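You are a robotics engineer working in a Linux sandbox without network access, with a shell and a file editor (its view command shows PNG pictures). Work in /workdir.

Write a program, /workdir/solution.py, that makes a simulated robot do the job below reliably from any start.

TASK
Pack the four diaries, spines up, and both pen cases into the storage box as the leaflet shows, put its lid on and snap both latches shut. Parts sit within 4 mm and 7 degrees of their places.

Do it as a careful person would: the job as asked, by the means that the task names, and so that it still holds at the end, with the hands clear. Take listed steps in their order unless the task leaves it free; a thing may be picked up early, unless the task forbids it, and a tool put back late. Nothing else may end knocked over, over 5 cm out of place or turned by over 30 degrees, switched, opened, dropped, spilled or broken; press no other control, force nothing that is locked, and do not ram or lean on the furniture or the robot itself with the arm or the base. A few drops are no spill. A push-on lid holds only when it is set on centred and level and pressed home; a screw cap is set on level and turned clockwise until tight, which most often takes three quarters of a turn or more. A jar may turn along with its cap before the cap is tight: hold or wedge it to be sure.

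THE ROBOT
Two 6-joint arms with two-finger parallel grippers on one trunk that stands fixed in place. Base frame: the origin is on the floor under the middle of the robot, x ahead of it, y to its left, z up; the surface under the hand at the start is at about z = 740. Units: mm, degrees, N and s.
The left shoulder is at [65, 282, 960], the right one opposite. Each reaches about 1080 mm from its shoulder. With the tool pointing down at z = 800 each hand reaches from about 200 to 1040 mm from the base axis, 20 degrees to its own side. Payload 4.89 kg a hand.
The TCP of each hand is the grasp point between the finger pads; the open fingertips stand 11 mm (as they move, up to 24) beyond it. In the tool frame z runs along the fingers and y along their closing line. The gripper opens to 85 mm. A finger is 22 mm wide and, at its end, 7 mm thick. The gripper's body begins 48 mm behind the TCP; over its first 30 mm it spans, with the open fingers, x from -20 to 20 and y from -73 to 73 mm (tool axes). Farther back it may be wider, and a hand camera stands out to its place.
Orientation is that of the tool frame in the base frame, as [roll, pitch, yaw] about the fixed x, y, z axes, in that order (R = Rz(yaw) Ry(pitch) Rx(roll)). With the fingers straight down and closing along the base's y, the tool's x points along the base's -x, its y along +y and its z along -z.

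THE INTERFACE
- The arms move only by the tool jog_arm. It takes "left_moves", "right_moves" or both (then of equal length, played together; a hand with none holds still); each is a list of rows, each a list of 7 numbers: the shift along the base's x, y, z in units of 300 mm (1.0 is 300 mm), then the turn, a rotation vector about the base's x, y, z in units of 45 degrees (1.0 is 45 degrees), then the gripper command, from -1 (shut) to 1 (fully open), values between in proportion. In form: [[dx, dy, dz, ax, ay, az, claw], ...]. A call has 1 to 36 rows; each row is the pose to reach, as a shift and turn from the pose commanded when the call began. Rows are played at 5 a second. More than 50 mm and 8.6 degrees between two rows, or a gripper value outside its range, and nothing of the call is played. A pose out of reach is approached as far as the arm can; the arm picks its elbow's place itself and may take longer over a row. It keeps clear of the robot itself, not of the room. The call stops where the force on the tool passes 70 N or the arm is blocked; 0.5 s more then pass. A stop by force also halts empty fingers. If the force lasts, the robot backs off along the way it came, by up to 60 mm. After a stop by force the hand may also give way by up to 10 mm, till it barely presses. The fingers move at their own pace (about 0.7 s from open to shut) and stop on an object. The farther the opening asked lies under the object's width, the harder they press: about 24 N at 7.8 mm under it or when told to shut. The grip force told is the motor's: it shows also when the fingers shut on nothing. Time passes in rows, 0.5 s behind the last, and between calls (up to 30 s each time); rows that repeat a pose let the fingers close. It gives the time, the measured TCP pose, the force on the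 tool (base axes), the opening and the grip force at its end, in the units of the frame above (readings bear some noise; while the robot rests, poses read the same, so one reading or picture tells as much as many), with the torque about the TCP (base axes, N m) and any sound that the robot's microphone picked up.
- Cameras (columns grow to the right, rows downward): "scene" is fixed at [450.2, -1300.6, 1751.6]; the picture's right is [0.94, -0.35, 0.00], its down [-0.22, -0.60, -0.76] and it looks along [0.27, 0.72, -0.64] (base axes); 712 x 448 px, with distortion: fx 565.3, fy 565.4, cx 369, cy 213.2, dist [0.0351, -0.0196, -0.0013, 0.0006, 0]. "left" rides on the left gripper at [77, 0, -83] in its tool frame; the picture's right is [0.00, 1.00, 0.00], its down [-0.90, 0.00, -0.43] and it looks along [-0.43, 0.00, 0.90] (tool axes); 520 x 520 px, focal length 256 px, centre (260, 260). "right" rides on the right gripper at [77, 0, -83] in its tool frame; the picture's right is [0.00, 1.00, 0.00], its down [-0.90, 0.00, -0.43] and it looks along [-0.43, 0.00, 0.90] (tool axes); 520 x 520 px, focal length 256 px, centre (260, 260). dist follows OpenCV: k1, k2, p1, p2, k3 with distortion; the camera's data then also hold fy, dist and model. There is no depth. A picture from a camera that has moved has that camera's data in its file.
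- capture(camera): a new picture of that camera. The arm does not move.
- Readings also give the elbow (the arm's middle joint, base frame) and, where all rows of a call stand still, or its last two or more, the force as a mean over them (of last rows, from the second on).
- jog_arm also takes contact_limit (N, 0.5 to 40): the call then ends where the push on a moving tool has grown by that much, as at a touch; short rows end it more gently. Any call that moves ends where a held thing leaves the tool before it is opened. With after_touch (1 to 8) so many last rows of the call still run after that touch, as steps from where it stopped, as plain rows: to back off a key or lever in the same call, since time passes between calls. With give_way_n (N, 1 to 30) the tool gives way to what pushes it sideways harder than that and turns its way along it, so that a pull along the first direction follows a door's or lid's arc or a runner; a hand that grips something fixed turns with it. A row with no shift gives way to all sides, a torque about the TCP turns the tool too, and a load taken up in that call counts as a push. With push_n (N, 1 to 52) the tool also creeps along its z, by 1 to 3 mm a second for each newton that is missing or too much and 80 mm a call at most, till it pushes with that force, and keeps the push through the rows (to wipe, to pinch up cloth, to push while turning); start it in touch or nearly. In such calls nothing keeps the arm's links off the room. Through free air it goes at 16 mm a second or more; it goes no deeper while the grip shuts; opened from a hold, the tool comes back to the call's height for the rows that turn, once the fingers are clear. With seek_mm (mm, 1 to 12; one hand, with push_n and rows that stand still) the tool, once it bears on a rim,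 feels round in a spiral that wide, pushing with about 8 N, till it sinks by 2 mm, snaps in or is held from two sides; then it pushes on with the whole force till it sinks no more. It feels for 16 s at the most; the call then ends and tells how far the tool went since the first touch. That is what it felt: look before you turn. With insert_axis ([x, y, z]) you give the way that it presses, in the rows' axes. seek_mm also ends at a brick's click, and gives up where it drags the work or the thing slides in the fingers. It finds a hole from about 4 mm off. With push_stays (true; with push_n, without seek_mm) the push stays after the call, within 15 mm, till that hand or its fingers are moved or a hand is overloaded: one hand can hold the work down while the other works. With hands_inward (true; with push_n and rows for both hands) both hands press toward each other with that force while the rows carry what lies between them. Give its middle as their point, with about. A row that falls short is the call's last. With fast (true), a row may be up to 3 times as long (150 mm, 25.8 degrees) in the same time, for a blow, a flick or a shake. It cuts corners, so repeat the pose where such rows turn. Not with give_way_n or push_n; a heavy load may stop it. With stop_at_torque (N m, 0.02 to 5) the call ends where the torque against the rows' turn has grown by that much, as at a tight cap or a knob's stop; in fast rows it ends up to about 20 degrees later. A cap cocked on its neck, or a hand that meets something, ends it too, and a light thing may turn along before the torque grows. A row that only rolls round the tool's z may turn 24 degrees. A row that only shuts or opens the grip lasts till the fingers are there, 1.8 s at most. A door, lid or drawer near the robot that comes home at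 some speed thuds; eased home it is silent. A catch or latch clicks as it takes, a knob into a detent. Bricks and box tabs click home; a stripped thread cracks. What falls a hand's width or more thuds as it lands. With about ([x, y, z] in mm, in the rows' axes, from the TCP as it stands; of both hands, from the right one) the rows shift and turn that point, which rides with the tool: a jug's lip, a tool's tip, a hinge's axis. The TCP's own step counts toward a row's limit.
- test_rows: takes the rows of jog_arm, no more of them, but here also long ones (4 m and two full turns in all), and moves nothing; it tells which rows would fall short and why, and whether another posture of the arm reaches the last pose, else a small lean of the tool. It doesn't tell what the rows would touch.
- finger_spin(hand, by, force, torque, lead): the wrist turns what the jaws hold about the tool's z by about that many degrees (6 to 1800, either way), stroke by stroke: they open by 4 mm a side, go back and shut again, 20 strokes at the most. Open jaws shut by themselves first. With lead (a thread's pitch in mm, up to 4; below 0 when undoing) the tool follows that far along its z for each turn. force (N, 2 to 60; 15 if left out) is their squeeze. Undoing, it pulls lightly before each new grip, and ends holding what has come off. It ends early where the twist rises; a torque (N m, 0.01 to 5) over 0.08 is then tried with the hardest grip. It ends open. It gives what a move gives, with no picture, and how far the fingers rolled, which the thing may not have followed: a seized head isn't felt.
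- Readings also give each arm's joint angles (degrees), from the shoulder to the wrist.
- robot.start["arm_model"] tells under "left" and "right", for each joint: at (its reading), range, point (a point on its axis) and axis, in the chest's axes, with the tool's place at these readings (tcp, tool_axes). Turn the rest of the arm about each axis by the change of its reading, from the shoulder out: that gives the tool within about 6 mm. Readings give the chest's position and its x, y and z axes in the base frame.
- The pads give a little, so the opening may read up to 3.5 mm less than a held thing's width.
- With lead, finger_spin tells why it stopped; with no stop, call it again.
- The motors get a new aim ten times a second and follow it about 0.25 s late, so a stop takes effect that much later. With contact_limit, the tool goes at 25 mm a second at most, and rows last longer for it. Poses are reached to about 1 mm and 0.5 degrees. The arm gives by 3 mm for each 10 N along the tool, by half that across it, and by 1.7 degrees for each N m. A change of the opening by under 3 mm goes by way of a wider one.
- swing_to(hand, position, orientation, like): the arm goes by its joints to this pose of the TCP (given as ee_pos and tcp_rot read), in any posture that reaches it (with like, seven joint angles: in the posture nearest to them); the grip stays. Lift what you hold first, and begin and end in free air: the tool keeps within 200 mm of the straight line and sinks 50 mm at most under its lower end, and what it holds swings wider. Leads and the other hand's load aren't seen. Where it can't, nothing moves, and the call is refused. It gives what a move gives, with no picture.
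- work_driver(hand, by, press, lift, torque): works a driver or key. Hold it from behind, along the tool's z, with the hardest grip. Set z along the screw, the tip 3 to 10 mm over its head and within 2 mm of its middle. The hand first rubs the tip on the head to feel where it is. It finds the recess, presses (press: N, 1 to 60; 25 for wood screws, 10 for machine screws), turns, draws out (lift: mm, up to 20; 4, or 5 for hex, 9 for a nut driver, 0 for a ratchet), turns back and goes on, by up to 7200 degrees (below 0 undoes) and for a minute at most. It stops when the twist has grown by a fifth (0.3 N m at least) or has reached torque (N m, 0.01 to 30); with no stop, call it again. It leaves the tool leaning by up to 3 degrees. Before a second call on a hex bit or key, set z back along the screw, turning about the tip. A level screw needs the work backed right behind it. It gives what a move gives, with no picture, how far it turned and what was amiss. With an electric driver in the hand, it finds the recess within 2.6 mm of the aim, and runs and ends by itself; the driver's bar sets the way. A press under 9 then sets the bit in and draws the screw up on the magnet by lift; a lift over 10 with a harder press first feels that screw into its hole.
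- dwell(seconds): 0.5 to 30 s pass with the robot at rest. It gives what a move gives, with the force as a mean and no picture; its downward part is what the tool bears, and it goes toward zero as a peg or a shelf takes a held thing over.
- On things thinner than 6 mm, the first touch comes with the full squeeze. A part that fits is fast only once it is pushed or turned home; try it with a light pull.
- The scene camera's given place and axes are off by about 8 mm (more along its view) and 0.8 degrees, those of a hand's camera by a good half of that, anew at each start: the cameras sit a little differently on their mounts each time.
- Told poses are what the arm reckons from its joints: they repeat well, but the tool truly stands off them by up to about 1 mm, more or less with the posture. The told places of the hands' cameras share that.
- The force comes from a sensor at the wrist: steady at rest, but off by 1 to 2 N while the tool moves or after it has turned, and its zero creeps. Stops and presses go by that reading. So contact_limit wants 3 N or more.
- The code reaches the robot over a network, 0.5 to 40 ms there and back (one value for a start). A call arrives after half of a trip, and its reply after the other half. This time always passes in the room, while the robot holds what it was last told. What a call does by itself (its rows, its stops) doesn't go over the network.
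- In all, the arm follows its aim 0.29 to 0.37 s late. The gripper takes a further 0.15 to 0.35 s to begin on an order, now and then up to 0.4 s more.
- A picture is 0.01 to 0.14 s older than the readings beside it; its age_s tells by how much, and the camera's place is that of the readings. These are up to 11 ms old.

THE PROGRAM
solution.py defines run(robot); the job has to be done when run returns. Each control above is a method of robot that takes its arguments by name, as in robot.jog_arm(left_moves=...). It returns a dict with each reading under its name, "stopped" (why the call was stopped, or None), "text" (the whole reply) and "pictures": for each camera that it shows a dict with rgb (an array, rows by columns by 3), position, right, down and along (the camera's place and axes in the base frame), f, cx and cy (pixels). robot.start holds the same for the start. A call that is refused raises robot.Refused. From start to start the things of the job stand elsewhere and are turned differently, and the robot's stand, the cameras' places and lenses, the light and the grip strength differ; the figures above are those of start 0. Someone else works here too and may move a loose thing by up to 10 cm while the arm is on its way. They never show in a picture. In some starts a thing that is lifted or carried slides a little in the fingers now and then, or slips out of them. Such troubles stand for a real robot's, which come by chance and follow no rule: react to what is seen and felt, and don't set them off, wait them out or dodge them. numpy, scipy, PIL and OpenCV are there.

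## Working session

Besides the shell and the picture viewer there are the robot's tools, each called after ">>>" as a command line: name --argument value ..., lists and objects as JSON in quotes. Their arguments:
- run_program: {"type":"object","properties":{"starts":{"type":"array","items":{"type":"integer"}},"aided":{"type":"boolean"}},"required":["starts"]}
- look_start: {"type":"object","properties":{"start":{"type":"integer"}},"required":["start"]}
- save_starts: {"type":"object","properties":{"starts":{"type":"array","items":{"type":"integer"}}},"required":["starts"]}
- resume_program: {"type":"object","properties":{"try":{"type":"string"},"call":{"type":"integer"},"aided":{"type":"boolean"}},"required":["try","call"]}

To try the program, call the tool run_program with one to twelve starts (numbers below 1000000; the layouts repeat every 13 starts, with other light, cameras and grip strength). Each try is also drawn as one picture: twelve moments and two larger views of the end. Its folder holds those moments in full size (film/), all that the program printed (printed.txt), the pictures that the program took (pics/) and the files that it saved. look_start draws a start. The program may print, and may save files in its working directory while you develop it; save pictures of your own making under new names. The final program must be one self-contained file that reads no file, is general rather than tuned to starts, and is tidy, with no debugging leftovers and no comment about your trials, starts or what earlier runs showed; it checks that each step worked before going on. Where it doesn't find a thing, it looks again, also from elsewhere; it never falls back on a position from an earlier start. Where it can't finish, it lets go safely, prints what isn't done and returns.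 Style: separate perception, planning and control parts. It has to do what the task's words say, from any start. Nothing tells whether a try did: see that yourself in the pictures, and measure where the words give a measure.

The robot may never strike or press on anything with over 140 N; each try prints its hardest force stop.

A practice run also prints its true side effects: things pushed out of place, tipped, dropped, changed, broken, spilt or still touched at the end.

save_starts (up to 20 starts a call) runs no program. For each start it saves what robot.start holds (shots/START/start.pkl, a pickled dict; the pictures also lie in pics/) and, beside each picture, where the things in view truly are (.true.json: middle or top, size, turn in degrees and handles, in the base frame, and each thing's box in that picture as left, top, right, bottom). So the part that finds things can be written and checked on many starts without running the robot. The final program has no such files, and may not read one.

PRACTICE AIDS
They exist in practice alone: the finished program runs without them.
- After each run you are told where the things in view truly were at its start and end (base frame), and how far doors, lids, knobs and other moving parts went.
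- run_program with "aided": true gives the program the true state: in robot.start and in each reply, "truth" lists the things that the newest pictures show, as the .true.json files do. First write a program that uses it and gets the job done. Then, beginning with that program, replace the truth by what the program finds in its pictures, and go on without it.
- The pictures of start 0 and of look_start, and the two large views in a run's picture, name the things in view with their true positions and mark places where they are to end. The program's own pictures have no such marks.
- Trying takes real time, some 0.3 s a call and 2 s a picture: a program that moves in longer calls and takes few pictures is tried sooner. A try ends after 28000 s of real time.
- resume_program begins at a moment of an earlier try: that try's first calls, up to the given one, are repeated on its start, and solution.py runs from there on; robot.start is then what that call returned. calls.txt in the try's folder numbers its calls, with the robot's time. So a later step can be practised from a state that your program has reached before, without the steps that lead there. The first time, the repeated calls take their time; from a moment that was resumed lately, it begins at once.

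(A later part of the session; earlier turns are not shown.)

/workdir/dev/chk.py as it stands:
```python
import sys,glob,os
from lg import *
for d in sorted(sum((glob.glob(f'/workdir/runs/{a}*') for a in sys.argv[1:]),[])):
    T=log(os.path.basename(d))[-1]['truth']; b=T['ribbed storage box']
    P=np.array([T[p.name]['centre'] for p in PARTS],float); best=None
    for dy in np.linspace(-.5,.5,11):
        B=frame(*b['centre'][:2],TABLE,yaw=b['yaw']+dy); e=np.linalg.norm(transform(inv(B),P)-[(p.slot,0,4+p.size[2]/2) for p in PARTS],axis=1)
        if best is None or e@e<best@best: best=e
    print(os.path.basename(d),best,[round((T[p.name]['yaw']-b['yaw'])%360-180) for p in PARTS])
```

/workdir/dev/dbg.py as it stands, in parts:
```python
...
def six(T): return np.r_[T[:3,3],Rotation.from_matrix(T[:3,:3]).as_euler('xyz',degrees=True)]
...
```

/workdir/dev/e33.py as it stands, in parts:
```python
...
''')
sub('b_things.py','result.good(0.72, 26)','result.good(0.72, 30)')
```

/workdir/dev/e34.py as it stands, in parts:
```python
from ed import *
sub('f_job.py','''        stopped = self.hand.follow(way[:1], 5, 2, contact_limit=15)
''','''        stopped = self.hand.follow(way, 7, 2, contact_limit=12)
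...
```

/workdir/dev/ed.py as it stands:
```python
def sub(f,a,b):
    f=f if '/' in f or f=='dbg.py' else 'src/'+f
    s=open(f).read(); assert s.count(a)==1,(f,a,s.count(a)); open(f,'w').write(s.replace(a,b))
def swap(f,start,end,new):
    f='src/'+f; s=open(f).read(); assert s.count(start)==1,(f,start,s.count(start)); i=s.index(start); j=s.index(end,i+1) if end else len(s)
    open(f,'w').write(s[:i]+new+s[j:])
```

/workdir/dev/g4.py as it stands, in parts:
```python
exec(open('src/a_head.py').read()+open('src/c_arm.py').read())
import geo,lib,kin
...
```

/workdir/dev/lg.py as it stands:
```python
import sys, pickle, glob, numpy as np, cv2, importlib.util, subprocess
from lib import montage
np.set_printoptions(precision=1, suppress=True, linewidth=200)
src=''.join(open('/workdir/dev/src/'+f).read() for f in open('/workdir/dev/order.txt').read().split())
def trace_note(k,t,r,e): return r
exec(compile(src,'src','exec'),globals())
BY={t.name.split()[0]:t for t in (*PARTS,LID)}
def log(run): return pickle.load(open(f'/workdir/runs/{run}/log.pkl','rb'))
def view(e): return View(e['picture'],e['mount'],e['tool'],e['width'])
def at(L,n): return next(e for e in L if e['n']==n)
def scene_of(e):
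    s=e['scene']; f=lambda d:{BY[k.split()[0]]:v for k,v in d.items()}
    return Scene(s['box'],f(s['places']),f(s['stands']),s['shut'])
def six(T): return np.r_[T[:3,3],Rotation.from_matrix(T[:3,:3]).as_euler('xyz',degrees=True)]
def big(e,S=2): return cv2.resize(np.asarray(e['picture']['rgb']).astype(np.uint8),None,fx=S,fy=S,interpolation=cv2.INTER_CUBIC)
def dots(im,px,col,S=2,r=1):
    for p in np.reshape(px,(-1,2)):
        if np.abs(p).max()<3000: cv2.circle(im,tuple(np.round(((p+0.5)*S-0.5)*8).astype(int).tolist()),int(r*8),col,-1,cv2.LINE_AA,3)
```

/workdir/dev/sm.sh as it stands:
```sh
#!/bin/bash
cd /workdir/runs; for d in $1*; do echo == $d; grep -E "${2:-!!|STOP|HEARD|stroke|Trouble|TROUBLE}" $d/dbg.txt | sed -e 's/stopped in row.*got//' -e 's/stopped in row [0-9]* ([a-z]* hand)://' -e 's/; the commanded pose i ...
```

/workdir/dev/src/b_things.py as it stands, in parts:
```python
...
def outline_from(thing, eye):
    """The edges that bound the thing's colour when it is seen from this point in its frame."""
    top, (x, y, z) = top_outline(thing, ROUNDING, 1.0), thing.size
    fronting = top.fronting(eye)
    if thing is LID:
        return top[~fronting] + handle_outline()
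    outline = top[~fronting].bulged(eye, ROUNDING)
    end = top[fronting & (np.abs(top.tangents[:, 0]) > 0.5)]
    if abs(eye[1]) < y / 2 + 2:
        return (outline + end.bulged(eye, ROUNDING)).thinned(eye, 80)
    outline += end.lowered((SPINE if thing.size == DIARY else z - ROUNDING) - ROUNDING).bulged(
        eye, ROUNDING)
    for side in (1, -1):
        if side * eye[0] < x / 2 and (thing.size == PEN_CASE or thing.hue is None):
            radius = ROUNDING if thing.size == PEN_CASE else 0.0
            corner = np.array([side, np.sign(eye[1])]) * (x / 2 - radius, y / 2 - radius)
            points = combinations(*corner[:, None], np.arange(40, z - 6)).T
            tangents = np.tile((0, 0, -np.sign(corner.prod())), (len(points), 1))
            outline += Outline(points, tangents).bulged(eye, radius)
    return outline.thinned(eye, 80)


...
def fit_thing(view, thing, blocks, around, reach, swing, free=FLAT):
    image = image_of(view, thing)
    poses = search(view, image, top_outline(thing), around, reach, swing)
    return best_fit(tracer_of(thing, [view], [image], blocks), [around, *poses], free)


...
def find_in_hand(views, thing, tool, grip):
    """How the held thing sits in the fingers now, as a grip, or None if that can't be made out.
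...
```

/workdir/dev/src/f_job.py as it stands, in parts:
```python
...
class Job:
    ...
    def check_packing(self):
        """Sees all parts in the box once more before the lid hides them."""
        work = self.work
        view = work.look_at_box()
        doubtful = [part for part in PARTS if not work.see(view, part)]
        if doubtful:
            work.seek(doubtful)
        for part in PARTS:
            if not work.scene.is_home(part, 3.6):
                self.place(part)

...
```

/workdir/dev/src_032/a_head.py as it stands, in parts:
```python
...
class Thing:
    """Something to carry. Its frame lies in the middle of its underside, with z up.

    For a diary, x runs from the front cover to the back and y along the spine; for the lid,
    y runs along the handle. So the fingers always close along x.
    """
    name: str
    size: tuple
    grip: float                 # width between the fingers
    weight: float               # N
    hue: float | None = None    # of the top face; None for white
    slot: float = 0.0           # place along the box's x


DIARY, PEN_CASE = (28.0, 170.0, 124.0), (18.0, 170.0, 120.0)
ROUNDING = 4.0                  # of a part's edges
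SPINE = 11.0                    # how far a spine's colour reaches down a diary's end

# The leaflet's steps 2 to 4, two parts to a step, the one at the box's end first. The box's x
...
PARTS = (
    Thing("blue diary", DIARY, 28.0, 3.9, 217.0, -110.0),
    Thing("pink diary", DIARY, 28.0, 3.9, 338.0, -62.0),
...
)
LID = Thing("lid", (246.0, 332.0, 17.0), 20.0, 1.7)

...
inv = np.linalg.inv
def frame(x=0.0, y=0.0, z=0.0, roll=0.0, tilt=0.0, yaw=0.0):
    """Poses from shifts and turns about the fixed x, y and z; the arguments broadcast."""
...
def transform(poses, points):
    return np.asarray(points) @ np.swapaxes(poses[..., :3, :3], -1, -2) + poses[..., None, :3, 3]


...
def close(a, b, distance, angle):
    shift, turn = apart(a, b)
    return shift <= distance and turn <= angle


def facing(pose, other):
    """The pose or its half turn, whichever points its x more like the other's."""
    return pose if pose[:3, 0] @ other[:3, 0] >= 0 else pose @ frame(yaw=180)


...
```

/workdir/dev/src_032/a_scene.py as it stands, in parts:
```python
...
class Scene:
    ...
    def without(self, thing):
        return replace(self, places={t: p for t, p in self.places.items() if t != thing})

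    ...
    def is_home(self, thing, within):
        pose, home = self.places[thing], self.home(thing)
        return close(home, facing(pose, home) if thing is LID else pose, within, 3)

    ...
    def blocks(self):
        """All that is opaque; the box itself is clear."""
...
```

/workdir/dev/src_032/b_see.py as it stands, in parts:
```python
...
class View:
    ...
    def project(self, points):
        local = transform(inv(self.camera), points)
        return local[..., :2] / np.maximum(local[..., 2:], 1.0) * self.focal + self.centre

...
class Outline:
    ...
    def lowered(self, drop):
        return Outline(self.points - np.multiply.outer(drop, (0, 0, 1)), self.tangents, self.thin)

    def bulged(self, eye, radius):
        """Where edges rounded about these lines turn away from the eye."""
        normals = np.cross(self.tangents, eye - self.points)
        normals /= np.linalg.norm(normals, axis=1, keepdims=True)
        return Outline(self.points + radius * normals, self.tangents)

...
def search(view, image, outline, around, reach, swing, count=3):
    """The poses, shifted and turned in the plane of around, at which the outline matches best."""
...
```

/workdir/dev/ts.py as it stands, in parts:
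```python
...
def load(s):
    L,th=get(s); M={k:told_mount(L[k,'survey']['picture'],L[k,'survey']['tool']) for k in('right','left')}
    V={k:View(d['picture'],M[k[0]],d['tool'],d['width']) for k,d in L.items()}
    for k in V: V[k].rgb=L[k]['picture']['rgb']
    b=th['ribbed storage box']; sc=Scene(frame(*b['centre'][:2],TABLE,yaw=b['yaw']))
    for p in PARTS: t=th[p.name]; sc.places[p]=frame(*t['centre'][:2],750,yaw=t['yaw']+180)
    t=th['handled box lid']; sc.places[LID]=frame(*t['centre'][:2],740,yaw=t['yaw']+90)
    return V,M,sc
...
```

>>> run_program --starts '[1002,1003,1008,1009,1010,1011,1012,1013]' --aided true

```text
start 1002: the program ran to its end; ended at 665 s after 263 calls; force stops 0; side effects: none; picture: runs/035_start1002/film.png
truly, at the start (base frame, mm): ribbed storage box middle [835.0, -160.0, 822.0], turned 85.0 degrees; blue diary middle [827.0, 165.0, 812.0], turned -179.0 degrees; pink diary middle [976.0, 169.0, 812.0], turned -179.0 degrees; purple diary middle [774.0, 164.0, 812.0], turned -179.0 degrees; white diary middle [923.0, 168.0, 812.0], turned -179.0 degrees; green pen case middle [875.0, 166.0, 810.0], turned -179.0 degrees; yellow pen case middle [726.0, 162.0, 810.0], turned -179.0 degrees; handled box lid middle [832.0, -590.0, 760.0], turned -68.0 degrees; left ribbed box latch middle [817.0, -344.0, 876.0], turned to 120.0 degrees (shut 0.0, open 120.0)
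truly, at the end (base frame, mm): ribbed storage box middle [835.0, -160.0, 822.0], turned 85.0 degrees; blue diary middle [825.0, -271.0, 806.0], turned -95.0 degrees; pink diary middle [828.0, -222.0, 806.0], turned -95.0 degrees; purple diary middle [834.0, -174.0, 806.0], turned -95.0 degrees; white diary middle [835.0, -126.0, 806.0], turned -95.0 degrees; green pen case middle [842.0, -85.0, 804.0], turned -95.0 degrees; yellow pen case middle [846.0, -45.0, 804.0], turned -95.0 degrees; handled box lid middle [835.0, -160.0, 912.0], turned 85.0 degrees; left ribbed box latch middle [819.0, -328.0, 902.0], turned to -0.0 degrees (shut 0.0, open 120.0)
truly, parts that move: left ribbed box latch turns from 0 (shut) to 120 (open) degrees: 120 at the start, -0 to 120 on the way, -0 at the end; right ribbed box latch turns from 0 (shut) to 120 (open) degrees: 120 at the start, -0 to 120 on the way, -0 at the end
The box is packed and latched.

start 1003: the program ran to its end; ended at 585 s after 241 calls; force stops 0; side effects: none; picture: runs/035_start1003/film.png
truly, at the start (base frame, mm): ribbed storage box middle [773.0, -190.0, 822.0], turned -90.0 degrees; blue diary middle [773.0, 102.0, 812.0], turned 173.0 degrees; pink diary middle [921.0, 84.0, 812.0], turned 173.0 degrees; purple diary middle [721.0, 108.0, 812.0], turned 173.0 degrees; white diary middle [869.0, 91.0, 812.0], turned 173.0 degrees; green pen case middle [821.0, 96.0, 810.0], turned 173.0 degrees; yellow pen case middle [673.0, 114.0, 810.0], turned 173.0 degrees; handled box lid middle [909.0, -576.0, 760.0], turned -155.0 degrees; right ribbed box latch middle [775.0, -375.0, 876.0], turned to 120.0 degrees (shut 0.0, open 120.0); left ribbed box latch middle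 [772.0, -5.0, 876.0], turned to 120.0 degrees (shut 0.0, open 120.0)
truly, at the end (base frame, mm): ribbed storage box middle [773.0, -191.0, 822.0], turned -90.0 degrees; blue diary middle [772.0, -80.0, 806.0], turned 90.0 degrees; pink diary middle [772.0, -127.0, 806.0], turned 90.0 degrees; purple diary middle [772.0, -176.0, 806.0], turned 90.0 degrees; white diary middle [774.0, -224.0, 806.0], turned 91.0 degrees; green pen case middle [774.0, -269.0, 804.0], turned 90.0 degrees; yellow pen case middle [774.0, -307.0, 804.0], turned 90.0 degrees; handled box lid middle [773.0, -191.0, 912.0], turned -90.0 degrees; right ribbed box latch middle [774.0, -359.0, 902.0], turned to -0.0 degrees (shut 0.0, open 120.0)
truly, parts that move: right ribbed box latch turns from 0 (shut) to 120 (open) degrees: 120 at the start, -0 to 120 on the way, -0 at the end; left ribbed box latch turns from 0 (shut) to 120 (open) degrees: 120 at the start, -0 to 120 on the way, -0 at the end
The box is packed and latched.

start 1008: the program ran to its end; ended at 682 s after 268 calls; force stops 0; side effects: none; picture: runs/035_start1008/film.png
truly, at the start (base frame, mm): ribbed storage box middle [887.0, -154.0, 822.0], turned 102.0 degrees; blue diary middle [782.0, 178.0, 812.0], turned -162.0 degrees; pink diary middle [924.0, 223.0, 812.0], turned -162.0 degrees; purple diary middle [731.0, 162.0, 812.0], turned -162.0 degrees; white diary middle [873.0, 207.0, 812.0], turned -162.0 degrees; green pen case middle [827.0, 193.0, 810.0], turned -162.0 degrees; yellow pen case middle [685.0, 147.0, 810.0], turned -162.0 degrees; handled box lid middle [917.0, -558.0, 760.0], turned 177.0 degrees; book rack middle [807.0, 186.0, 762.0], turned 18.0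 degrees; right ribbed box latch middle [848.0, 27.0, 876.0], turned to 120.0 degrees (shut 0.0, open 120.0)
truly, at the end (base frame, mm): ribbed storage box middle [887.0, -155.0, 822.0], turned 102.0 degrees; blue diary middle [909.0, -264.0, 806.0], turned -78.0 degrees; pink diary middle [899.0, -216.0, 806.0], turned -78.0 degrees; purple diary middle [889.0, -168.0, 806.0], turned -78.0 degrees; white diary middle [880.0, -123.0, 806.0], turned -78.0 degrees; green pen case middle [871.0, -80.0, 804.0], turned -78.0 degrees; yellow pen case middle [862.0, -42.0, 804.0], turned -78.0 degrees; handled box lid middle [887.0, -155.0, 912.0], turned -78.0 degrees
truly, parts that move: right ribbed box latch turns from 0 (shut) to 120 (open) degrees: 120 at the start, -0 to 120 on the way, -0 at the end; left ribbed box latch turns from 0 (shut) to 120 (open) degrees: 120 at the start, -0 to 120 on the way, -0 at the end
The box is packed and latched.

start 1009: the program ran to its end; ended at 842 s after 316 calls; force stops 0; side effects: none; picture: runs/035_start1009/film.png
truly, at the start (base frame, mm): ribbed storage box middle [834.0, -187.0, 822.0], turned 168.0 degrees; blue diary middle [782.0, 246.0, 812.0], turned 157.0 degrees; pink diary middle [920.0, 189.0, 812.0], turned 157.0 degrees; purple diary middle [733.0, 267.0, 812.0], turned 157.0 degrees; white diary middle [871.0, 209.0, 812.0], turned 157.0 degrees; green pen case middle [827.0, 228.0, 810.0], turned 157.0 degrees; yellow pen case middle [689.0, 285.0, 810.0], turned 157.0 degrees; handled box lid middle [936.0, -560.0, 760.0], turned -3.0 degrees; right ribbed box latch middle [653.0, -148.0, 876.0], turned to 120.0 degrees (shut 0.0, open 120.0); left ribbed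 box latch middle [1015.0, -226.0, 876.0], turned to 120.0 degrees (shut 0.0, open 120.0)
truly, at the end (base frame, mm): ribbed storage box middle [837.0, -188.0, 822.0], turned 154.0 degrees; blue diary middle [937.0, -235.0, 806.0], turned -26.0 degrees; pink diary middle [893.0, -213.0, 806.0], turned -26.0 degrees; purple diary middle [850.0, -194.0, 806.0], turned -26.0 degrees; white diary middle [807.0, -174.0, 806.0], turned -26.0 degrees; green pen case middle [767.0, -155.0, 804.0], turned -26.0 degrees; yellow pen case middle [733.0, -137.0, 804.0], turned -26.0 degrees; handled box lid middle [837.0, -188.0, 912.0], turned 154.0 degrees; right ribbed box latch middle [686.0, -115.0, 902.0], turned to -0.0 degrees (shut 0.0, open 120.0)
truly, parts that move: right ribbed box latch turns from 0 (shut) to 120 (open) degrees: 120 at the start, -0 to 120 on the way, -0 at the end; left ribbed box latch turns from 0 (shut) to 120 (open) degrees: 120 at the start, -0 to 120 on the way, -0 at the end
The box is packed and latched.

start 1010: the program ran to its end; ended at 703 s after 285 calls; force stops 0; side effects: none; picture: runs/035_start1010/film.png
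truly, at the start (base frame, mm): ribbed storage box middle [838.0, -192.0, 822.0], turned -68.0 degrees; blue diary middle [785.0, 89.0, 812.0], turned -164.0 degrees; pink diary middle [928.0, 129.0, 812.0], turned -164.0 degrees; purple diary middle [734.0, 75.0, 812.0], turned -164.0 degrees; white diary middle [877.0, 115.0, 812.0], turned -164.0 degrees; green pen case middle [831.0, 102.0, 810.0], turned -164.0 degrees; yellow pen case middle [688.0, 62.0, 810.0], turned -164.0 degrees; handled box lid middle [833.0, -629.0, 760.0], turned -120.0 degrees; left ribbed box latch middle [768.0, -21.0, 877.0], turned to 118.5 degrees (shut 0.0, open 120.0); book rack middle [810.0, 96.0, 762.0], turned 16.0 degrees
truly, at the end (base frame, mm): ribbed storage box middle [839.0, -195.0, 822.0], turned -68.0 degrees; blue diary middle [797.0, -92.0, 806.0], turned 112.0 degrees; pink diary middle [816.0, -137.0, 806.0], turned 112.0 degrees; purple diary middle [833.0, -182.0, 806.0], turned 112.0 degrees; white diary middle [852.0, -226.0, 806.0], turned 112.0 degrees; green pen case middle [868.0, -266.0, 804.0], turned 112.0 degrees; yellow pen case middle [881.0, -302.0, 804.0], turned 112.0 degrees; handled box lid middle [839.0, -195.0, 912.0], turned -68.0 degrees
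truly, parts that move: left ribbed box latch turns from 0 (shut) to 120 (open) degrees: 118.5 at the start, -0 to 118.5 on the way, -0 at the end; right ribbed box latch turns from 0 (shut) to 120 (open) degrees: 120 at the start, -0 to 120 on the way, -0 at the end
The box is packed and latched.

start 1011: the program ran to its end; ended at 642 s after 265 calls; force stops 0; side effects: none; picture: runs/035_start1011/film.png
truly, at the start (base frame, mm): ribbed storage box middle [796.0, -246.0, 822.0], turned 93.0 degrees; blue diary middle [788.0, 94.0, 812.0], turned 161.0 degrees; pink diary middle [929.0, 44.0, 812.0], turned 161.0 degrees; purple diary middle [738.0, 111.0, 812.0], turned 161.0 degrees; white diary middle [879.0, 62.0, 812.0], turned 161.0 degrees; green pen case middle [834.0, 78.0, 810.0], turned 161.0 degrees; yellow pen case middle [693.0, 127.0, 810.0], turned 161.0 degrees; handled box lid middle [866.0, -625.0, 760.0], turned 6.0 degrees; right ribbed box latch middle [785.0, -61.0, 876.0], turned to 120.0 degrees (shut 0.0, open 120.0); left ribbed box latch middle [807.0, -431.0, 876.0], turned to 120.0 degrees (shut 0.0, open 120.0); book rack middle [813.0, 85.0, 762.0], turned -19.0 degrees
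truly, at the end (base frame, mm): ribbed storage box middle [797.0, -248.0, 822.0], turned 93.0 degrees; blue diary middle [803.0, -359.0, 806.0], turned -87.0 degrees; pink diary middle [801.0, -310.0, 806.0], turned -86.0 degrees; purple diary middle [798.0, -262.0, 806.0], turned -86.0 degrees; white diary middle [795.0, -213.0, 806.0], turned -86.0 degrees; green pen case middle [791.0, -170.0, 804.0], turned -86.0 degrees; yellow pen case middle [789.0, -133.0, 804.0], turned -86.0 degrees; handled box lid middle [797.0, -249.0, 912.0], turned -87.0 degrees; left ribbed box latch middle [807.0, -416.0, 902.0], turned to -0.0 degrees (shut 0.0, open 120.0)
truly, parts that move: right ribbed box latch turns from 0 (shut) to 120 (open) degrees: 120 at the start, -0 to 120 on the way, -0 at the end; left ribbed box latch turns from 0 (shut) to 120 (open) degrees: 120 at the start, -0 to 120 on the way, -0 at the end
The box is packed and latched.

start 1012: the program ran to its end; ended at 586 s after 241 calls; force stops 0; side effects: none; picture: runs/035_start1012/film.png
truly, at the start (base frame, mm): ribbed storage box middle [836.0, -167.0, 822.0], turned -81.0 degrees; blue diary middle [770.0, 191.0, 812.0], turned 166.0 degrees; pink diary middle [914.0, 154.0, 812.0], turned 166.0 degrees; purple diary middle [719.0, 204.0, 812.0], turned 166.0 degrees; white diary middle [863.0, 167.0, 812.0], turned 166.0 degrees; green pen case middle [817.0, 179.0, 810.0], turned 166.0 degrees; yellow pen case middle [672.0, 216.0, 810.0], turned 166.0 degrees; handled box lid middle [951.0, -592.0, 760.0], turned -178.0 degrees; right ribbed box latch middle [865.0, -349.0, 876.0], turned to 120.0 degrees (shut 0.0, open 120.0); left ribbed box latch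 middle [807.0, 16.0, 876.0], turned to 120.0 degrees (shut 0.0, open 120.0); book rack middle [796.0, 184.0, 762.0], turned -14.0 degrees
truly, at the end (base frame, mm): ribbed storage box middle [836.0, -169.0, 822.0], turned -81.0 degrees; blue diary middle [818.0, -60.0, 806.0], turned 99.0 degrees; pink diary middle [826.0, -107.0, 806.0], turned 99.0 degrees; purple diary middle [834.0, -155.0, 806.0], turned 99.0 degrees; white diary middle [839.0, -203.0, 806.0], turned 99.0 degrees; green pen case middle [849.0, -245.0, 804.0], turned 99.0 degrees; yellow pen case middle [855.0, -283.0, 804.0], turned 99.0 degrees; handled box lid middle [837.0, -169.0, 912.0], turned -81.0 degrees
truly, parts that move: right ribbed box latch turns from 0 (shut) to 120 (open) degrees: 120 at the start, -0 to 120 on the way, -0 at the end; left ribbed box latch turns from 0 (shut) to 120 (open) degrees: 120 at the start, -0 to 120 on the way, -0 at the end
The box is packed and latched.

start 1013: the program ran to its end; ended at 727 s after 280 calls; force stops 0; side effects: none; picture: runs/035_start1013/film.png
truly, at the start (base frame, mm): ribbed storage box middle [852.0, -243.0, 822.0], turned -168.0 degrees; blue diary middle [757.0, 112.0, 812.0], turned -176.0 degrees; pink diary middle [906.0, 123.0, 812.0], turned -176.0 degrees; purple diary middle [704.0, 108.0, 812.0], turned -176.0 degrees; white diary middle [853.0, 119.0, 812.0], turned -176.0 degrees; green pen case middle [805.0, 115.0, 810.0], turned -176.0 degrees; yellow pen case middle [656.0, 104.0, 810.0], turned -176.0 degrees; handled box lid middle [802.0, -606.0, 760.0], turned 177.0 degrees; right ribbed box latch middle [671.0, -280.0, 876.0], turned to 120.0 degrees (shut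 0.0, open 120.0); book rack middle [783.0, 114.0, 762.0], turned 4.0 degrees
truly, at the end (base frame, mm): ribbed storage box middle [815.0, -241.0, 822.0], turned -142.0 degrees; blue diary middle [902.0, -172.0, 806.0], turned 38.0 degrees; pink diary middle [862.0, -203.0, 806.0], turned 38.0 degrees; purple diary middle [825.0, -232.0, 806.0], turned 38.0 degrees; white diary middle [789.0, -262.0, 806.0], turned 38.0 degrees; green pen case middle [754.0, -288.0, 804.0], turned 38.0 degrees; yellow pen case middle [725.0, -313.0, 804.0], turned 38.0 degrees; handled box lid middle [814.0, -240.0, 912.0], turned 38.0 degrees; right ribbed box latch middle [682.0, -344.0, 902.0], turned to -0.0 degrees (shut 0.0, open 120.0)
truly, parts that move: right ribbed box latch turns from 0 (shut) to 120 (open) degrees: 120 at the start, -0 to 120 on the way, -0 at the end; left ribbed box latch turns from 0 (shut) to 120 (open) degrees: 120 at the start, -0 to 120 on the way, -0 at the end
The box is packed and latched.
```

```bash
cd /workdir/dev; python chk.py 035; ./sm.sh 035 'TROUBLE|FELL|MOVED|SLID' | cut -c1-150 | grep -v 'ribbed' | head -30; python - <<'E'
import cv2,numpy as np
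a=cv2.imread('/workdir/start0/pics/000_scene.png'); b=cv2.imread('/workdir/runs/033_start1001/pics/000_left.png')
a=cv2.resize(a,None,fx=520/448,fy=520/448)
cv2.imwrite('/tmp/m1.png',np.hstack([a,b]))
E
```

```text
035_start1002 [1.5 1.3 0.3 3.1 0.6 1.7] [0, 0, 0, 0, 0, 0]
035_start1003 [1.  2.1 1.3 1.2 1.  1.1] [0, 0, 0, 1, 0, 0]
035_start1008 [1.5 0.9 1.1 1.3 1.4 0.4] [0, 0, 0, 0, 0, 0]
035_start1009 [0.8 1.7 0.4 0.9 1.5 0.5] [0, 0, 0, 0, 0, 0]
035_start1010 [1.4 0.5 0.8 0.6 0.9 0.5] [0, 0, 0, 0, 0, 0]
035_start1011 [1.4 0.2 0.1 1.1 1.  1.7] [0, 1, 1, 1, 1, 1]
035_start1012 [0.5 0.8 0.3 2.5 0.7 0.6] [0, 0, 0, 0, 0, 0]
035_start1013 [1.1 1.6 1.  0.6 0.4 1.2] [0, 0, 0, 0, 0, 0]
== 035_start1002
[152 394s] !!SLID yellow pen case [-0.2 0.3 62.5] -> [ 0.1 0.5 69.1] tilt 0 6 since 151
== 035_start1003
[89 218s] !!SLID purple diary [-0.2 -0.1 61. ] -> [-0.4 0.2 66.6] tilt 0 0 since 88
[90 222s] !!SLID purple diary [-0.4 0.2 66.6] -> [-0.1 0.4 72.1] tilt 0 0 since 89
== 035_start1008
== 035_start1009
== 035_start1010
== 035_start1011
== 035_start1012
[66 160s] !!SLID pink diary [-9.1 0.6 59.1] -> [-10.8 -0.6 64.3] tilt 0 6 since 65
[87 220s] !!SLID purple diary [ 5. -0.2 59.1] -> [ 5.3 -0.1 63.2] tilt 4 0 since 86
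[90 228s] !!SLID purple diary [ 5. -0.9 64. ] -> [ 6.3 -0.5 70.6] tilt 1 0 since 89
== 035_start1013
[73 181s] !!SLID blue diary [ 0.7 -0.1 64.8] -> [ 0.9 0.4 69.6] tilt 5 5 since 72
[131 347s] !!SLID purple diary [-0.2 -0.7 59.7] -> [-0.3 0.1 63.8] tilt 0 0 since 130
[136 356s] !!SLID purple diary [ 0.9 0.1 64.1] -> [ 0.3 0.6 67.8] tilt 0 0 since 135
[190 510s] !!SLID green pen case [-4.1 0.5 57.6] -> [-5.6 0.3 64.3] tilt 0 7 since 189
[192 519s] !!SLID green pen case [-5.1 -0.7 64.4] -> [-5.9 -0.3 67.9] tilt 3 0 since 191
```

View /tmp/m1.png

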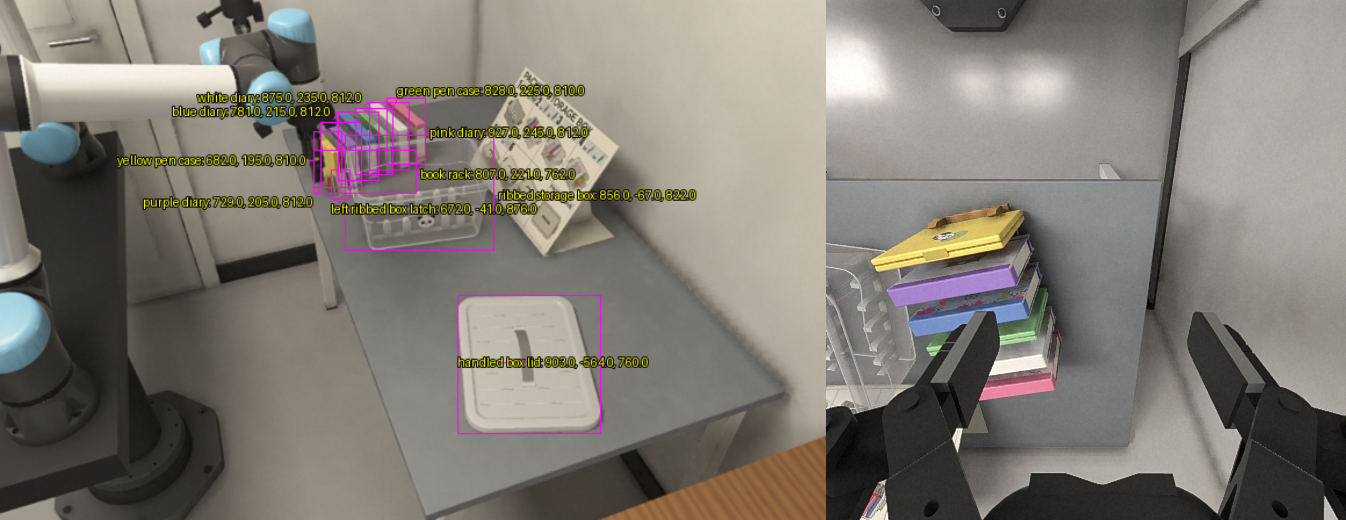

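```bash
cd /workdir/dev; cat chk.py; python chk.py 029 030 031 032; for r in 035_start1002 035_start1012; do echo $r; grep -n 'white' ../runs/$r/dbg.txt | cut -c1-170; done
```

```text
import sys,glob,os
from lg import *
for d in sorted(sum((glob.glob(f'/workdir/runs/{a}*') for a in sys.argv[1:]),[])):
    T=log(os.path.basename(d))[-1]['truth']; b=T['ribbed storage box']
    P=np.array([T[p.name]['centre'] for p in PARTS],float); best=None
    for dy in np.linspace(-.5,.5,11):
        B=frame(*b['centre'][:2],TABLE,yaw=b['yaw']+dy); e=np.linalg.norm(transform(inv(B),P)-[(p.slot,0,4+p.size[2]/2) for p in PARTS],axis=1)
        if best is None or e@e<best@best: best=e
    print(os.path.basename(d),best,[round((T[p.name]['yaw']-b['yaw'])%360-180) for p in PARTS])
029_start390 [1.  0.2 0.8 0.9 1.4 0.5] [0, 0, 0, 0, 0, 0]
029_start391 [0.5 0.9 0.4 1.8 1.7 0.8] [0, 0, 0, 0, 0, 0]
029_start392 [1.  0.5 1.5 0.3 1.  0.7] [0, 0, 0, 0, 0, 0]
029_start393 [1.  0.3 0.4 1.4 1.1 1. ] [0, 0, 1, 1, -180, 0]
029_start394 [1.5 0.3 0.6 1.2 0.6 0.6] [0, 0, 0, 0, 0, -179]
029_start395 [2.2 1.6 0.4 0.5 1.5 0.9] [0, 0, 1, 1, 0, -180]
029_start396 [1.7 1.  1.4 2.  0.7 1. ] [0, 0, 0, 0, 0, 0]
030_start397 [1.1 1.2 0.7 1.3 1.1 0.7] [0, 0, 0, 0, 0, 0]
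030_start398 [0.8 1.  0.4 0.9 1.3 1.3] [1, 1, 0, 0, 1, 1]
030_start399 [1.4 1.  1.2 1.1 1.  0.5] [0, 0, 0, 0, 0, 1]
030_start400 [1.3 1.8 1.5 0.4 1.  0.4] [0, 0, 0, 0, 0, 0]
030_start401 [0.4 0.5 0.2 2.2 0.7 0.4] [0, 0, 0, 1, 0, 1]
030_start402 [0.3 0.9 1.2 1.3 1.1 0.9] [0, -1, 0, 0, 0, -1]
031_start402 [1.1 0.8 1.3 1.6 0.4 0.7] [0, 0, 0, 0, 0, 0]
031_start403 [0.5 0.9 0.4 0.4 1.4 0.5] [0, 0, 1, 1, 0, 1]
031_start411 [1.8 2.1 0.5 2.6 0.9 1.1] [0, 0, 0, 0, 0, 0]
031_start415 [1.  0.8 1.6 0.4 1.  1.1] [0, 0, 1, 0, 0, 1]
032_start520 [1.6 1.2 1.7 0.4 0.8 0.9] [0, 0, -1, 0, 0, 0]
032_start526 [1.  0.4 0.6 1.2 1.8 1. ] [0, 0, 0, 0, 0, 0]
032_start527 [1.4 0.3 1.1 0.9 0.5 1. ] [0, 0, 0, 0, 0, 0]
032_start528 [1.  0.8 1.  2.2 0.4 0.4] [0, 0, 1, 0, 0, 1]
032_start532 [1.5 0.4 1.3 1.7 1.  0.3] [0, -1, 0, -1, 0, 0]
035_start1002
6:[35 76s]     thing white  sup 1.00 n 80 d 0.5 1.00 true-est [ 1.5 -1.1  0. ] yaw -0.5 tilt 0/0.0
12:[40 88s] PLAN blue diary left cost 5.9 lean -14 tip [ 0.  0. 98.] cam [ -0.  100.6 183.2] 0,11 -> white diary True 0 (10.9s)
56:[123 308s] PLAN white diary left cost 1.0 lean -14 tip [ 0.  0. 98.] cam [ -0.  100.6 183.2] 0,11 -> white diary True 0 (0.4s)
57:[128 320s]     thing white  sup 0.95 n 76 d 0.1 1.00 true-est [0.1 0.4 0. ] yaw -0.5 tilt 0/0.0
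58:[135 341s]     hand white  sup 0.69 n 40 d 0.4 [ 0.1 -6.5 -1.7 -2.8 -0.  -0.1] true-est [0.6 3.5 1.8] yaw 0.1 tilt 6/8.5
60:[137 350s]     hand white  sup 0.81 n 47 d 0.3 [-0.5  4.2  1.1  3.2 -0.   0. ] true-est [1.1 2.  1.2] yaw 0.5 tilt 3/4.1
63:[140 359s]   seat white  [ 0.1  1.  -0.8  0.3  0.   0.2] (0, 0)
65:[143 364s]     thing white  sup 0.99 n 79 d 0.1 1.00 true-est [0.7 1.6 0. ] yaw 0.1 tilt 0/0.0
66:[143 364s]   home white  [0.4 1.3 0.2]
94:[189 486s]     thing white  sup 1.00 n 80 d 0.3 1.00 true-est [-0.6 -0.2  0. ] yaw -0.1 tilt 0/0.0
100:[189 486s]   home white  [0.1 2.2 0.2]
035_start1012
8:[36 80s]     thing white  sup 0.81 n 65 d 0.6 1.00 true-est [ 1.7 -8.5  0. ] yaw -0.2 tilt 0/0.0
51:[97 241s] PLAN white diary right cost 4.7 lean 21 tip [  0. -10.  98.] cam [  -0.  -120.2  170.3] -6,11 -> white diary True 0 (0.8s)
52:[100 246s]     thing white  sup 1.00 n 80 d 0.1 1.00 true-est [ 0.3 -3.7  0. ] yaw -0.0 tilt 0/0.0
53:[100 246s] PLAN white diary right cost 4.5 lean 21 tip [  0. -10.  98.] cam [  -0.  -120.2  170.3] -6,11 -> white diary True 0 (0.3s)
54:[103 250s]     thing white  sup 0.95 n 76 d 0.1 1.00 true-est [ 0.5 -0.   0. ] yaw -0.0 tilt 0/0.0
55:[103 250s] PLAN white diary right cost 4.0 lean 21 tip [  0. -10.  98.] cam [  -0.  -120.2  170.3] -3,11 -> white diary True 0 (0.5s)
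56:[106 253s]     thing white  sup 0.96 n 77 d 0.1 1.00 true-est [ 0.6 -4.4  0. ] yaw 0.1 tilt 0/0.0
57:[106 253s] PLAN white diary right cost 4.5 lean 21 tip [  0. -10.  98.] cam [  -0.  -120.2  170.3] -6,11 -> white diary True 0 (0.7s)
58:[109 257s]     thing white  sup 1.00 n 80 d 0.1 1.00 true-est [ 0.6 -3.7  0. ] yaw -0.1 tilt 0/0.0
59:[118 282s]     hand white  sup 0.79 n 46 d 0.5 [-0.7  7.4  1.3  4.5  0.  -0.1] true-est [ 0.6 -5.8 -0.7] yaw 0.1 tilt 1/4.7
61:[120 290s]     hand white  sup 0.76 n 45 d 0.4 [ 0.3 -6.1  2.3 -1.7 -0.  -0.1] true-est [-0.2 -2.  -2.7] yaw -0.3 tilt 4/1.6
64:[123 297s]   seat white  [ 0.2  1.   6.2  0.6 -0.1 -0.2] (0, 0)
66:[126 302s]     thing white  sup 0.93 n 74 d 0.1 1.00 true-est [ 0.6 -2.2  0. ] yaw -0.4 tilt 0/0.0
67:[126 302s]   home white  [-0.1  0.4 -0. ]
93:[166 405s]     thing white  sup 1.00 n 80 d 0.3 1.00 true-est [ 0.  -0.7  0. ] yaw -0.6 tilt 0/0.0
99:[166 405s]   home white  [-0.1 -1.9  0.2]
```

```bash
cd /workdir/dev; cat > w1.py <<'E'
from lg import *
W=BY['white']
def true_pose(e,like):
    t=e['truth']['white diary']; return facing(frame(*t['centre'][:2],t['centre'][2]-62,yaw=t['yaw']),like)
ims=[]
for run,n in (('035_start1012',100),('035_start1012',126),('035_start1002',143),('035_start1002',128)):
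    L=log(run); e=at(L,n); v=view(e); sc=scene_of(e)
    r=fit_thing(v,W,sc.without(W).blocks(),sc.places[W],16,6)
    eye=(inv(r.pose)@v.camera)[:3,3]; print(eye)
    im=big(e,3); dots(im,v.project(transform(r.pose,outline_from(W,eye).points)),(255,0,0),3,1.2)
    c=v.project(transform(r.pose,[(0,85*np.sign(eye[1]),120)]))[0]*3; x,y=np.clip(c.astype(int),(190,190),(1370,1370))
    ims.append(im[y-190:y+190,x-190:x+190])
cv2.imwrite('/tmp/m1.png',np.hstack(ims)[...,::-1])
E
python w1.py
```

```text
[  -8.1 -126.5  247.6]
[   0.3 -121.5  262.2]
[  0.9 104.6 266.1]
[  0.4 103.8 268. ]
```

View /tmp/m1.png

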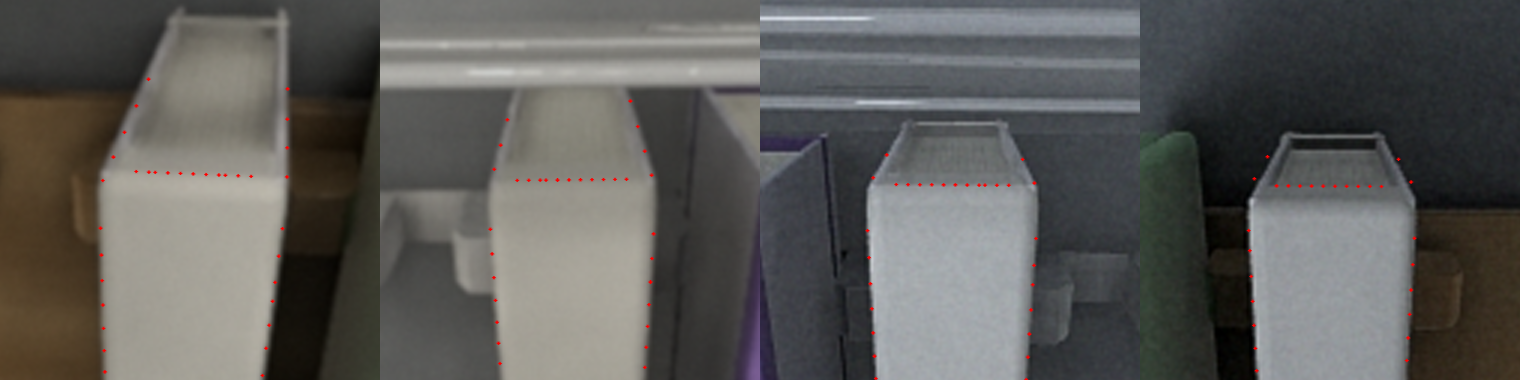

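```bash
cd /workdir/dev; cat > w2.py <<'E'
from lg import *
import os
W=BY['white']; stand=[]; held=[]
for d in sorted(glob.glob('/workdir/runs/0[23]*/log.pkl')):
    run=d.split('/')[-2]
    if int(run[:3])<21: continue
    for e in log(run):
        t=e['truth'].get('white diary')
        if not t or t['n']<e['n']-1 or e['scene']['box'] is None: continue
        if e.get('held')=='white diary': held.append((run,e)); continue
        if 'white diary' not in e['scene']['places'] or t['tilt']>0 or e.get('held'): continue
        P=facing(frame(*t['centre'][:2],t['centre'][2]-62,yaw=t['yaw']),e['scene']['places']['white diary'])
        eye=(inv(P)@e['tool']@e['mount'])[:3,3]
        if close(P,e['scene']['places']['white diary'],14,5) and abs(eye[0])<22 and abs(eye[1])<160 and eye[2]<330: stand.append((run,e,P))
print(len(stand),len(held)); pickle.dump((stand,held),open('/tmp/white.pkl','wb'))
E
python w2.py; cat > w3.py <<'E'
import lg
from lg import *
stand,held=pickle.load(open('/tmp/white.pkl','rb')); W=BY['white']
V=[(view(e),scene_of(e),P) for _,e,P in stand]
eyes=np.array([(inv(P)@v.camera)[:3,3] for v,_,P in V]); o=np.argsort(np.abs(eyes[:,1])); V=[V[k] for k in o]; eyes=eyes[o]
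far=np.abs(eyes[:,1])>87
def ev(name):
    r=[]
    for (v,sc,P),eye in zip(V,eyes):
        f=fit_thing(v,W,sc.without(W).blocks(),sc.places[W],16,6)
        r.append(((inv(P)@f.pose)[1,3]*np.sign(eye[1]),f.support,f.doubt))
    r=np.array(r); print(name,'near',r[~far,0].mean().round(1),r[~far,0].std().round(1),np.abs(r[~far,0]).max().round(1),'far',r[far,0].mean().round(1),r[far,0].std().round(1),'sup',r[:,1].min().round(2),r[:,2].max().round(1)); print('   ',r[far,0])
if __name__=='__main__':
  print(np.abs(eyes[far,1]).round())
  for s in (11,7,4):
    lg.SPINE=s; ev(s)
E
python w3.py
```

```text
155 140
[ 88.  88.  89.  89.  90.  91.  95.  95.  97.  99.  99.  99. 101. 102. 103. 103. 104. 110. 111. 113. 116. 116. 116. 117. 117. 118. 118. 119. 121. 123. 123. 124. 125. 126. 126. 128. 132.]
11 near 0.1 0.7 3.0 far -1.2 2.4 sup 0.79 0.3
    [-1.   0.   0.1  0.6  0.7 -1.8 -1.6 -1.1 -1.2 -1.6 -2.4 -1.6 -2.5  0.6 -1.6 -0.4 -2.9 -1.4 -2.4 -1.1 10.2  1.4 -2.8 -1.6 -2.9  0.2 -2.4 -2.  -3.5 -3.7  0.5 -3.3 -0.4 -3.7 -0.  -2.9 -4.4]
7 near 0.1 0.7 3.0 far -1.1 2.2 sup 0.78 0.3
    [-0.9  0.1  0.1  0.7  0.8 -1.6 -1.3 -0.9 -0.9 -1.2 -2.  -1.2 -2.1 -0.8 -1.2 -2.2 -2.4 -0.7 -1.7 -0.4 10.8 -0.4 -1.9 -0.7 -1.9 -1.7 -1.5 -1.3 -2.5 -2.6 -1.6 -2.3 -2.7 -2.5 -2.5 -1.7 -3. ]
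4 near 0.1 0.7 3.0 far -0.9 0.8 sup 0.86 0.3
    [-0.8  0.1  0.2  0.7  0.8 -1.5 -1.1 -0.6 -0.6 -1.  -1.7 -0.9 -1.8 -0.6 -0.9 -1.9 -2.  -0.1 -1.1  0.2 -0.9  0.3 -1.2 -0.  -1.2 -1.  -0.7 -0.6 -1.7 -1.9 -0.7 -1.5 -1.8 -1.7 -1.6 -0.7 -1.9]
```

```bash
cd /workdir/dev; cat > w4.py <<'E'
from w3 import *
lg.SPINE=1; ev(1)
H=[(run,e,view(e)) for run,e in held if int(run[:3])>=22]
def evh(name,show=2.6):
    r=[]
    for run,e,v in H:
        g=lg.find_in_hand([v],W,e['tool'],e['nominal']); c=e['truth']['white diary']['centre']
        f=lambda g: transform(inv(e['tool']@inv(g)),[c])[0]-(0,0,62)
        eye=(e['nominal']@e['mount'])[:3,3]
        r.append((*f(e['nominal'] if g is None else g)[1:],*f(e['nominal'])[1:],eye[1],g is None))
        if np.abs(r[-1][0])>show: print('    ',run,e['n'],np.array(r[-1]))
    r=np.array(r); far=np.abs(r[:,4])>87
    print(name,len(r),far.sum(),'near',r[~far,:2].std(0),'far',(r[far,0]*np.sign(r[far,4])).mean().round(1),r[far,:2].std(0),'none',r[:,5].sum())
if __name__=='__main__':
  for s in (11,4,1):
    lg.SPINE=s; evh(s)
E
python w4.py
```

```text
1 near 0.1 0.7 3.0 far -0.4 0.7 sup 0.84 0.3
    [-0.8 -0.1  0.2  0.7  0.9 -1.4 -0.9 -0.4 -0.4 -0.7 -1.4 -0.6 -1.5 -0.3 -0.5 -1.5 -1.6 -0.2 -1.   0.8 -0.2  1.  -0.6  0.8 -0.8 -0.2 -0.   0.2 -1.  -0.8  0.1 -0.7 -0.9 -1.  -0.5  0.3 -0.8]
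     022_start265 124 [  -2.8    0.9   -2.8    0.9 -114.6    0. ]
     022_start272 186 [ 3.1 -5.6 -0.2 -0.7 37.7  0. ]
     023_start284 297 [  -2.7   -1.    -2.7   -1.  -120.5    0. ]
     024_start280 180 [  2.9  -0.5   2.9  -0.5 -20.1   0. ]
     029_start390 128 [ 4.9 -4.   0.1 -0.6 76.7  0. ]
     029_start394 140 [-2.6 -0.5  1.  -0.1 78.2  0. ]
     035_start1002 135 [  3.5   1.8   0.3  -0.2 101.4   0. ]
     035_start1012 118 [  -5.8   -0.7   -3.1   -0.  -128.     0. ]
     035_start1013 156 [ 2.9 -4.3 -0.3  0.2 33.9  0. ]
11 116 27 near [1.2 1.3] far 1.5 [2.  2.7] none 0.0
     022_start265 124 [  -2.8    0.9   -2.8    0.9 -114.6    0. ]
     022_start265 126 [  -3.2    0.8   -3.2    0.8 -114.6    0. ]
     022_start272 186 [ 3.1 -5.6 -0.2 -0.7 37.7  0. ]
     023_start284 297 [  -2.7   -1.    -2.7   -1.  -120.5    0. ]
     023_start284 299 [  -2.9   -0.5   -2.9   -0.5 -120.5    0. ]
     024_start280 180 [  2.9  -0.5   2.9  -0.5 -20.1   0. ]
     029_start390 128 [ 4.9 -4.   0.1 -0.6 76.7  0. ]
     029_start394 140 [-2.6 -0.5  1.  -0.1 78.2  0. ]
     029_start395 121 [  -2.8    0.8   -1.    -0.6 -114.1    0. ]
     035_start1012 118 [  -3.1   -0.    -3.1   -0.  -128.     0. ]
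     035_start1013 156 [ 2.9 -4.3 -0.3  0.2 33.9  0. ]
4 116 27 near [1.2 1.3] far 1.6 [1.8 1.4] none 0.0
     022_start265 124 [  -2.8    0.9   -2.8    0.9 -114.6    0. ]
     022_start271 115 [  -2.7   -1.6   -1.3   -9.8 -129.1    0. ]
     022_start272 186 [ 3.1 -5.6 -0.2 -0.7 37.7  0. ]
     023_start284 297 [  -3.8   -4.5   -2.7   -1.  -120.5    0. ]
     023_start284 299 [  -2.9   -0.5   -2.9   -0.5 -120.5    0. ]
     024_start280 180 [  2.9  -0.5   2.9  -0.5 -20.1   0. ]
     029_start390 128 [ 4.9 -4.   0.1 -0.6 76.7  0. ]
     029_start394 140 [-2.6 -0.5  1.  -0.1 78.2  0. ]
     030_start401 118 [  -3.8   -4.    -1.8    0.3 -116.6    0. ]
     035_start1012 118 [  -3.2   -3.    -3.1   -0.  -128.     0. ]
     035_start1013 156 [ 2.9 -4.3 -0.3  0.2 33.9  0. ]
1 116 27 near [1.2 1.3] far 1.5 [1.8 1.3] none 0.0
```

```bash
cd /workdir/dev; cat > e35.py <<'E'
from ed import *
sub('a_head.py','''    slot: float = 0.0           # place along the box's x
''','''    band: float = 0.0           # how far down the ends that colour is seen to reach
    slot: float = 0.0           # place along the box's x
''')
sub('a_head.py','''SPINE = 11.0                    # how far a spine's colour reaches down a diary's end
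''','')
swap('a_head.py','    Thing("blue diary"',')\nLID','''    Thing("blue diary", DIARY, grip=28.0, weight=3.9, hue=217.0, band=11.0, slot=-110.0),
    Thing("pink diary", DIARY, grip=28.0, weight=3.9, hue=338.0, band=11.0, slot=-62.0),
    Thing("purple diary", DIARY, grip=28.0, weight=3.9, hue=272.0, band=11.0, slot=-14.0),
    Thing("white diary", DIARY, grip=28.0, weight=3.9, hue=None, band=2.5, slot=34.0),
    Thing("yellow pen case", PEN_CASE, grip=18.0, weight=1.4, hue=49.0, band=116.0, slot=115.0),
    Thing("green pen case", PEN_CASE, grip=18.0, weight=1.4, hue=118.0, band=116.0, slot=77.0),
''')
sub('a_head.py','(246.0, 332.0, 17.0), 20.0, 1.7)','(246.0, 332.0, 17.0), grip=20.0, weight=1.7)')
sub('b_things.py','''    outline += end.lowered((SPINE if thing.size == DIARY else z - ROUNDING) - ROUNDING).bulged(
        eye, ROUNDING)
''','''    outline += end.lowered(thing.band - ROUNDING).bulged(eye, ROUNDING)
''')
E
python e35.py; cat > w5.py <<'E'
from w4 import *
evh('new',3.3)
E
python w5.py; grep -n SPINE src/*; cat > q5.py <<'E'
# errors of close-up and final sightings, by part
import re,glob,numpy as np,collections
R=collections.defaultdict(list)
for f in sorted(glob.glob('/workdir/runs/0[23]*/dbg.txt')):
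    if int(f[14:17])<29: continue
    ls=open(f).readlines()
    for l,nx in zip(ls,ls[1:]):
        m=re.search(r'\[(\d+) .*thing (\w+).* sup ([\d.]+) n (\d+) d ([\d.]+) ([\d.]+) true-est \[(.*?)\]',l)
        if m and ' home ' in nx and float(m[3])>.72: R[m[2]].append(np.array(m[7].split(),float)[:2])
for k,v in R.items(): v=np.array(v); print(k,len(v),v.mean(0).round(1),v.std(0).round(1),np.abs(v).max(0))
E
python q5.py
```

```text
1 near 0.1 0.7 3.0 far -0.6 0.7 sup 0.88 0.3
    [-0.8  0.1  0.2  0.7  0.9 -1.4 -1.  -0.6 -0.5 -0.9 -1.5 -0.7 -1.6 -0.5 -0.7 -1.7 -1.8  0.1 -0.8  0.5 -0.6  0.7 -0.8  0.4 -0.7 -0.5 -0.4 -0.3 -1.3 -1.2 -0.3 -1.1 -1.3 -1.1 -1.2 -0.2 -1.4]
     030_start401 116 [  -4.3   -3.8   -2.4   -0.1 -116.6    0. ]
new 116 27 near [1.1 1.5] far 1.5 [1.9 0.9] none 0.0
blue 30 [-0.2  0.2] [0.5 0.5] [1.5 1.3]
pink 30 [-0.   0.2] [0.5 0.5] [1.3 1.4]
purple 30 [0.  0.1] [0.7 0.5] [2.  1.4]
white 32 [ 0.1 -0. ] [0.6 0.9] [1.5 2.2]
yellow 31 [0.1 0.1] [0.6 0.6] [1.1 1.3]
green 61 [0.2 0.2] [0.6 0.6] [1.5 2.1]
lid 31 [ 0.2 -0. ] [0.4 0.7] [1.  1.3]
```

```bash
cd /workdir/dev; python - <<'E'
from ed import *
sub('f_job.py','is_home(part, 3.6)','is_home(part, 3.2)')
E
cat > w6.py <<'E'
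from w3 import *
for (run,e,P) in stand:
    v=view(e); sc=scene_of(e); f=fit_thing(v,W,sc.without(W).blocks(),sc.places[W],16,6)
    if abs((inv(P)@f.pose)[1,3])>1.9: print(run,e['n'],six(inv(P)@f.pose),(inv(P)@v.camera)[:3,3],P[2,3])
ims=[]
for run,e in held:
    if (run,e['n']) in (('029_start390',128),('022_start272',186),('035_start1013',156),('030_start401',116)):
        v=view(e); g=find_in_hand([v],W,e['tool'],e['nominal']); im=big(e,2)
        for gg,col in ((g,(255,0,0)),(e['nominal'],(0,255,0))):
            P=e['tool']@inv(gg); eye=(inv(P)@v.camera)[:3,3]; dots(im,v.project(transform(P,outline_from(W,eye).points)),col,2,1.2)
        print(run,six(e['nominal']@inv(g)))
        ims.append(im[100:900,320:720])
cv2.imwrite('/tmp/m1.png',np.hstack(ims)[...,::-1])
E
python w6.py
```

```text
023_start282 342 [ 0.9 -3.   0.   0.   0.  -0.6] [ -0.4 -80.5 300.5] 744.0
035_start1009 177 [ 1.2  1.9  0.   0.   0.  -0.6] [ 17.6  23.5 303.4] 750.0
022_start272 [ 0.  -5.6  5.1 -2.3  0.   0. ]
029_start390 [ 0.  -2.3  7.2 -0.9  0.   0. ]
030_start401 [0.  5.1 4.  3.2 0.  0. ]
035_start1013 [ 0.  -5.   4.6 -1.8  0.   0. ]
```

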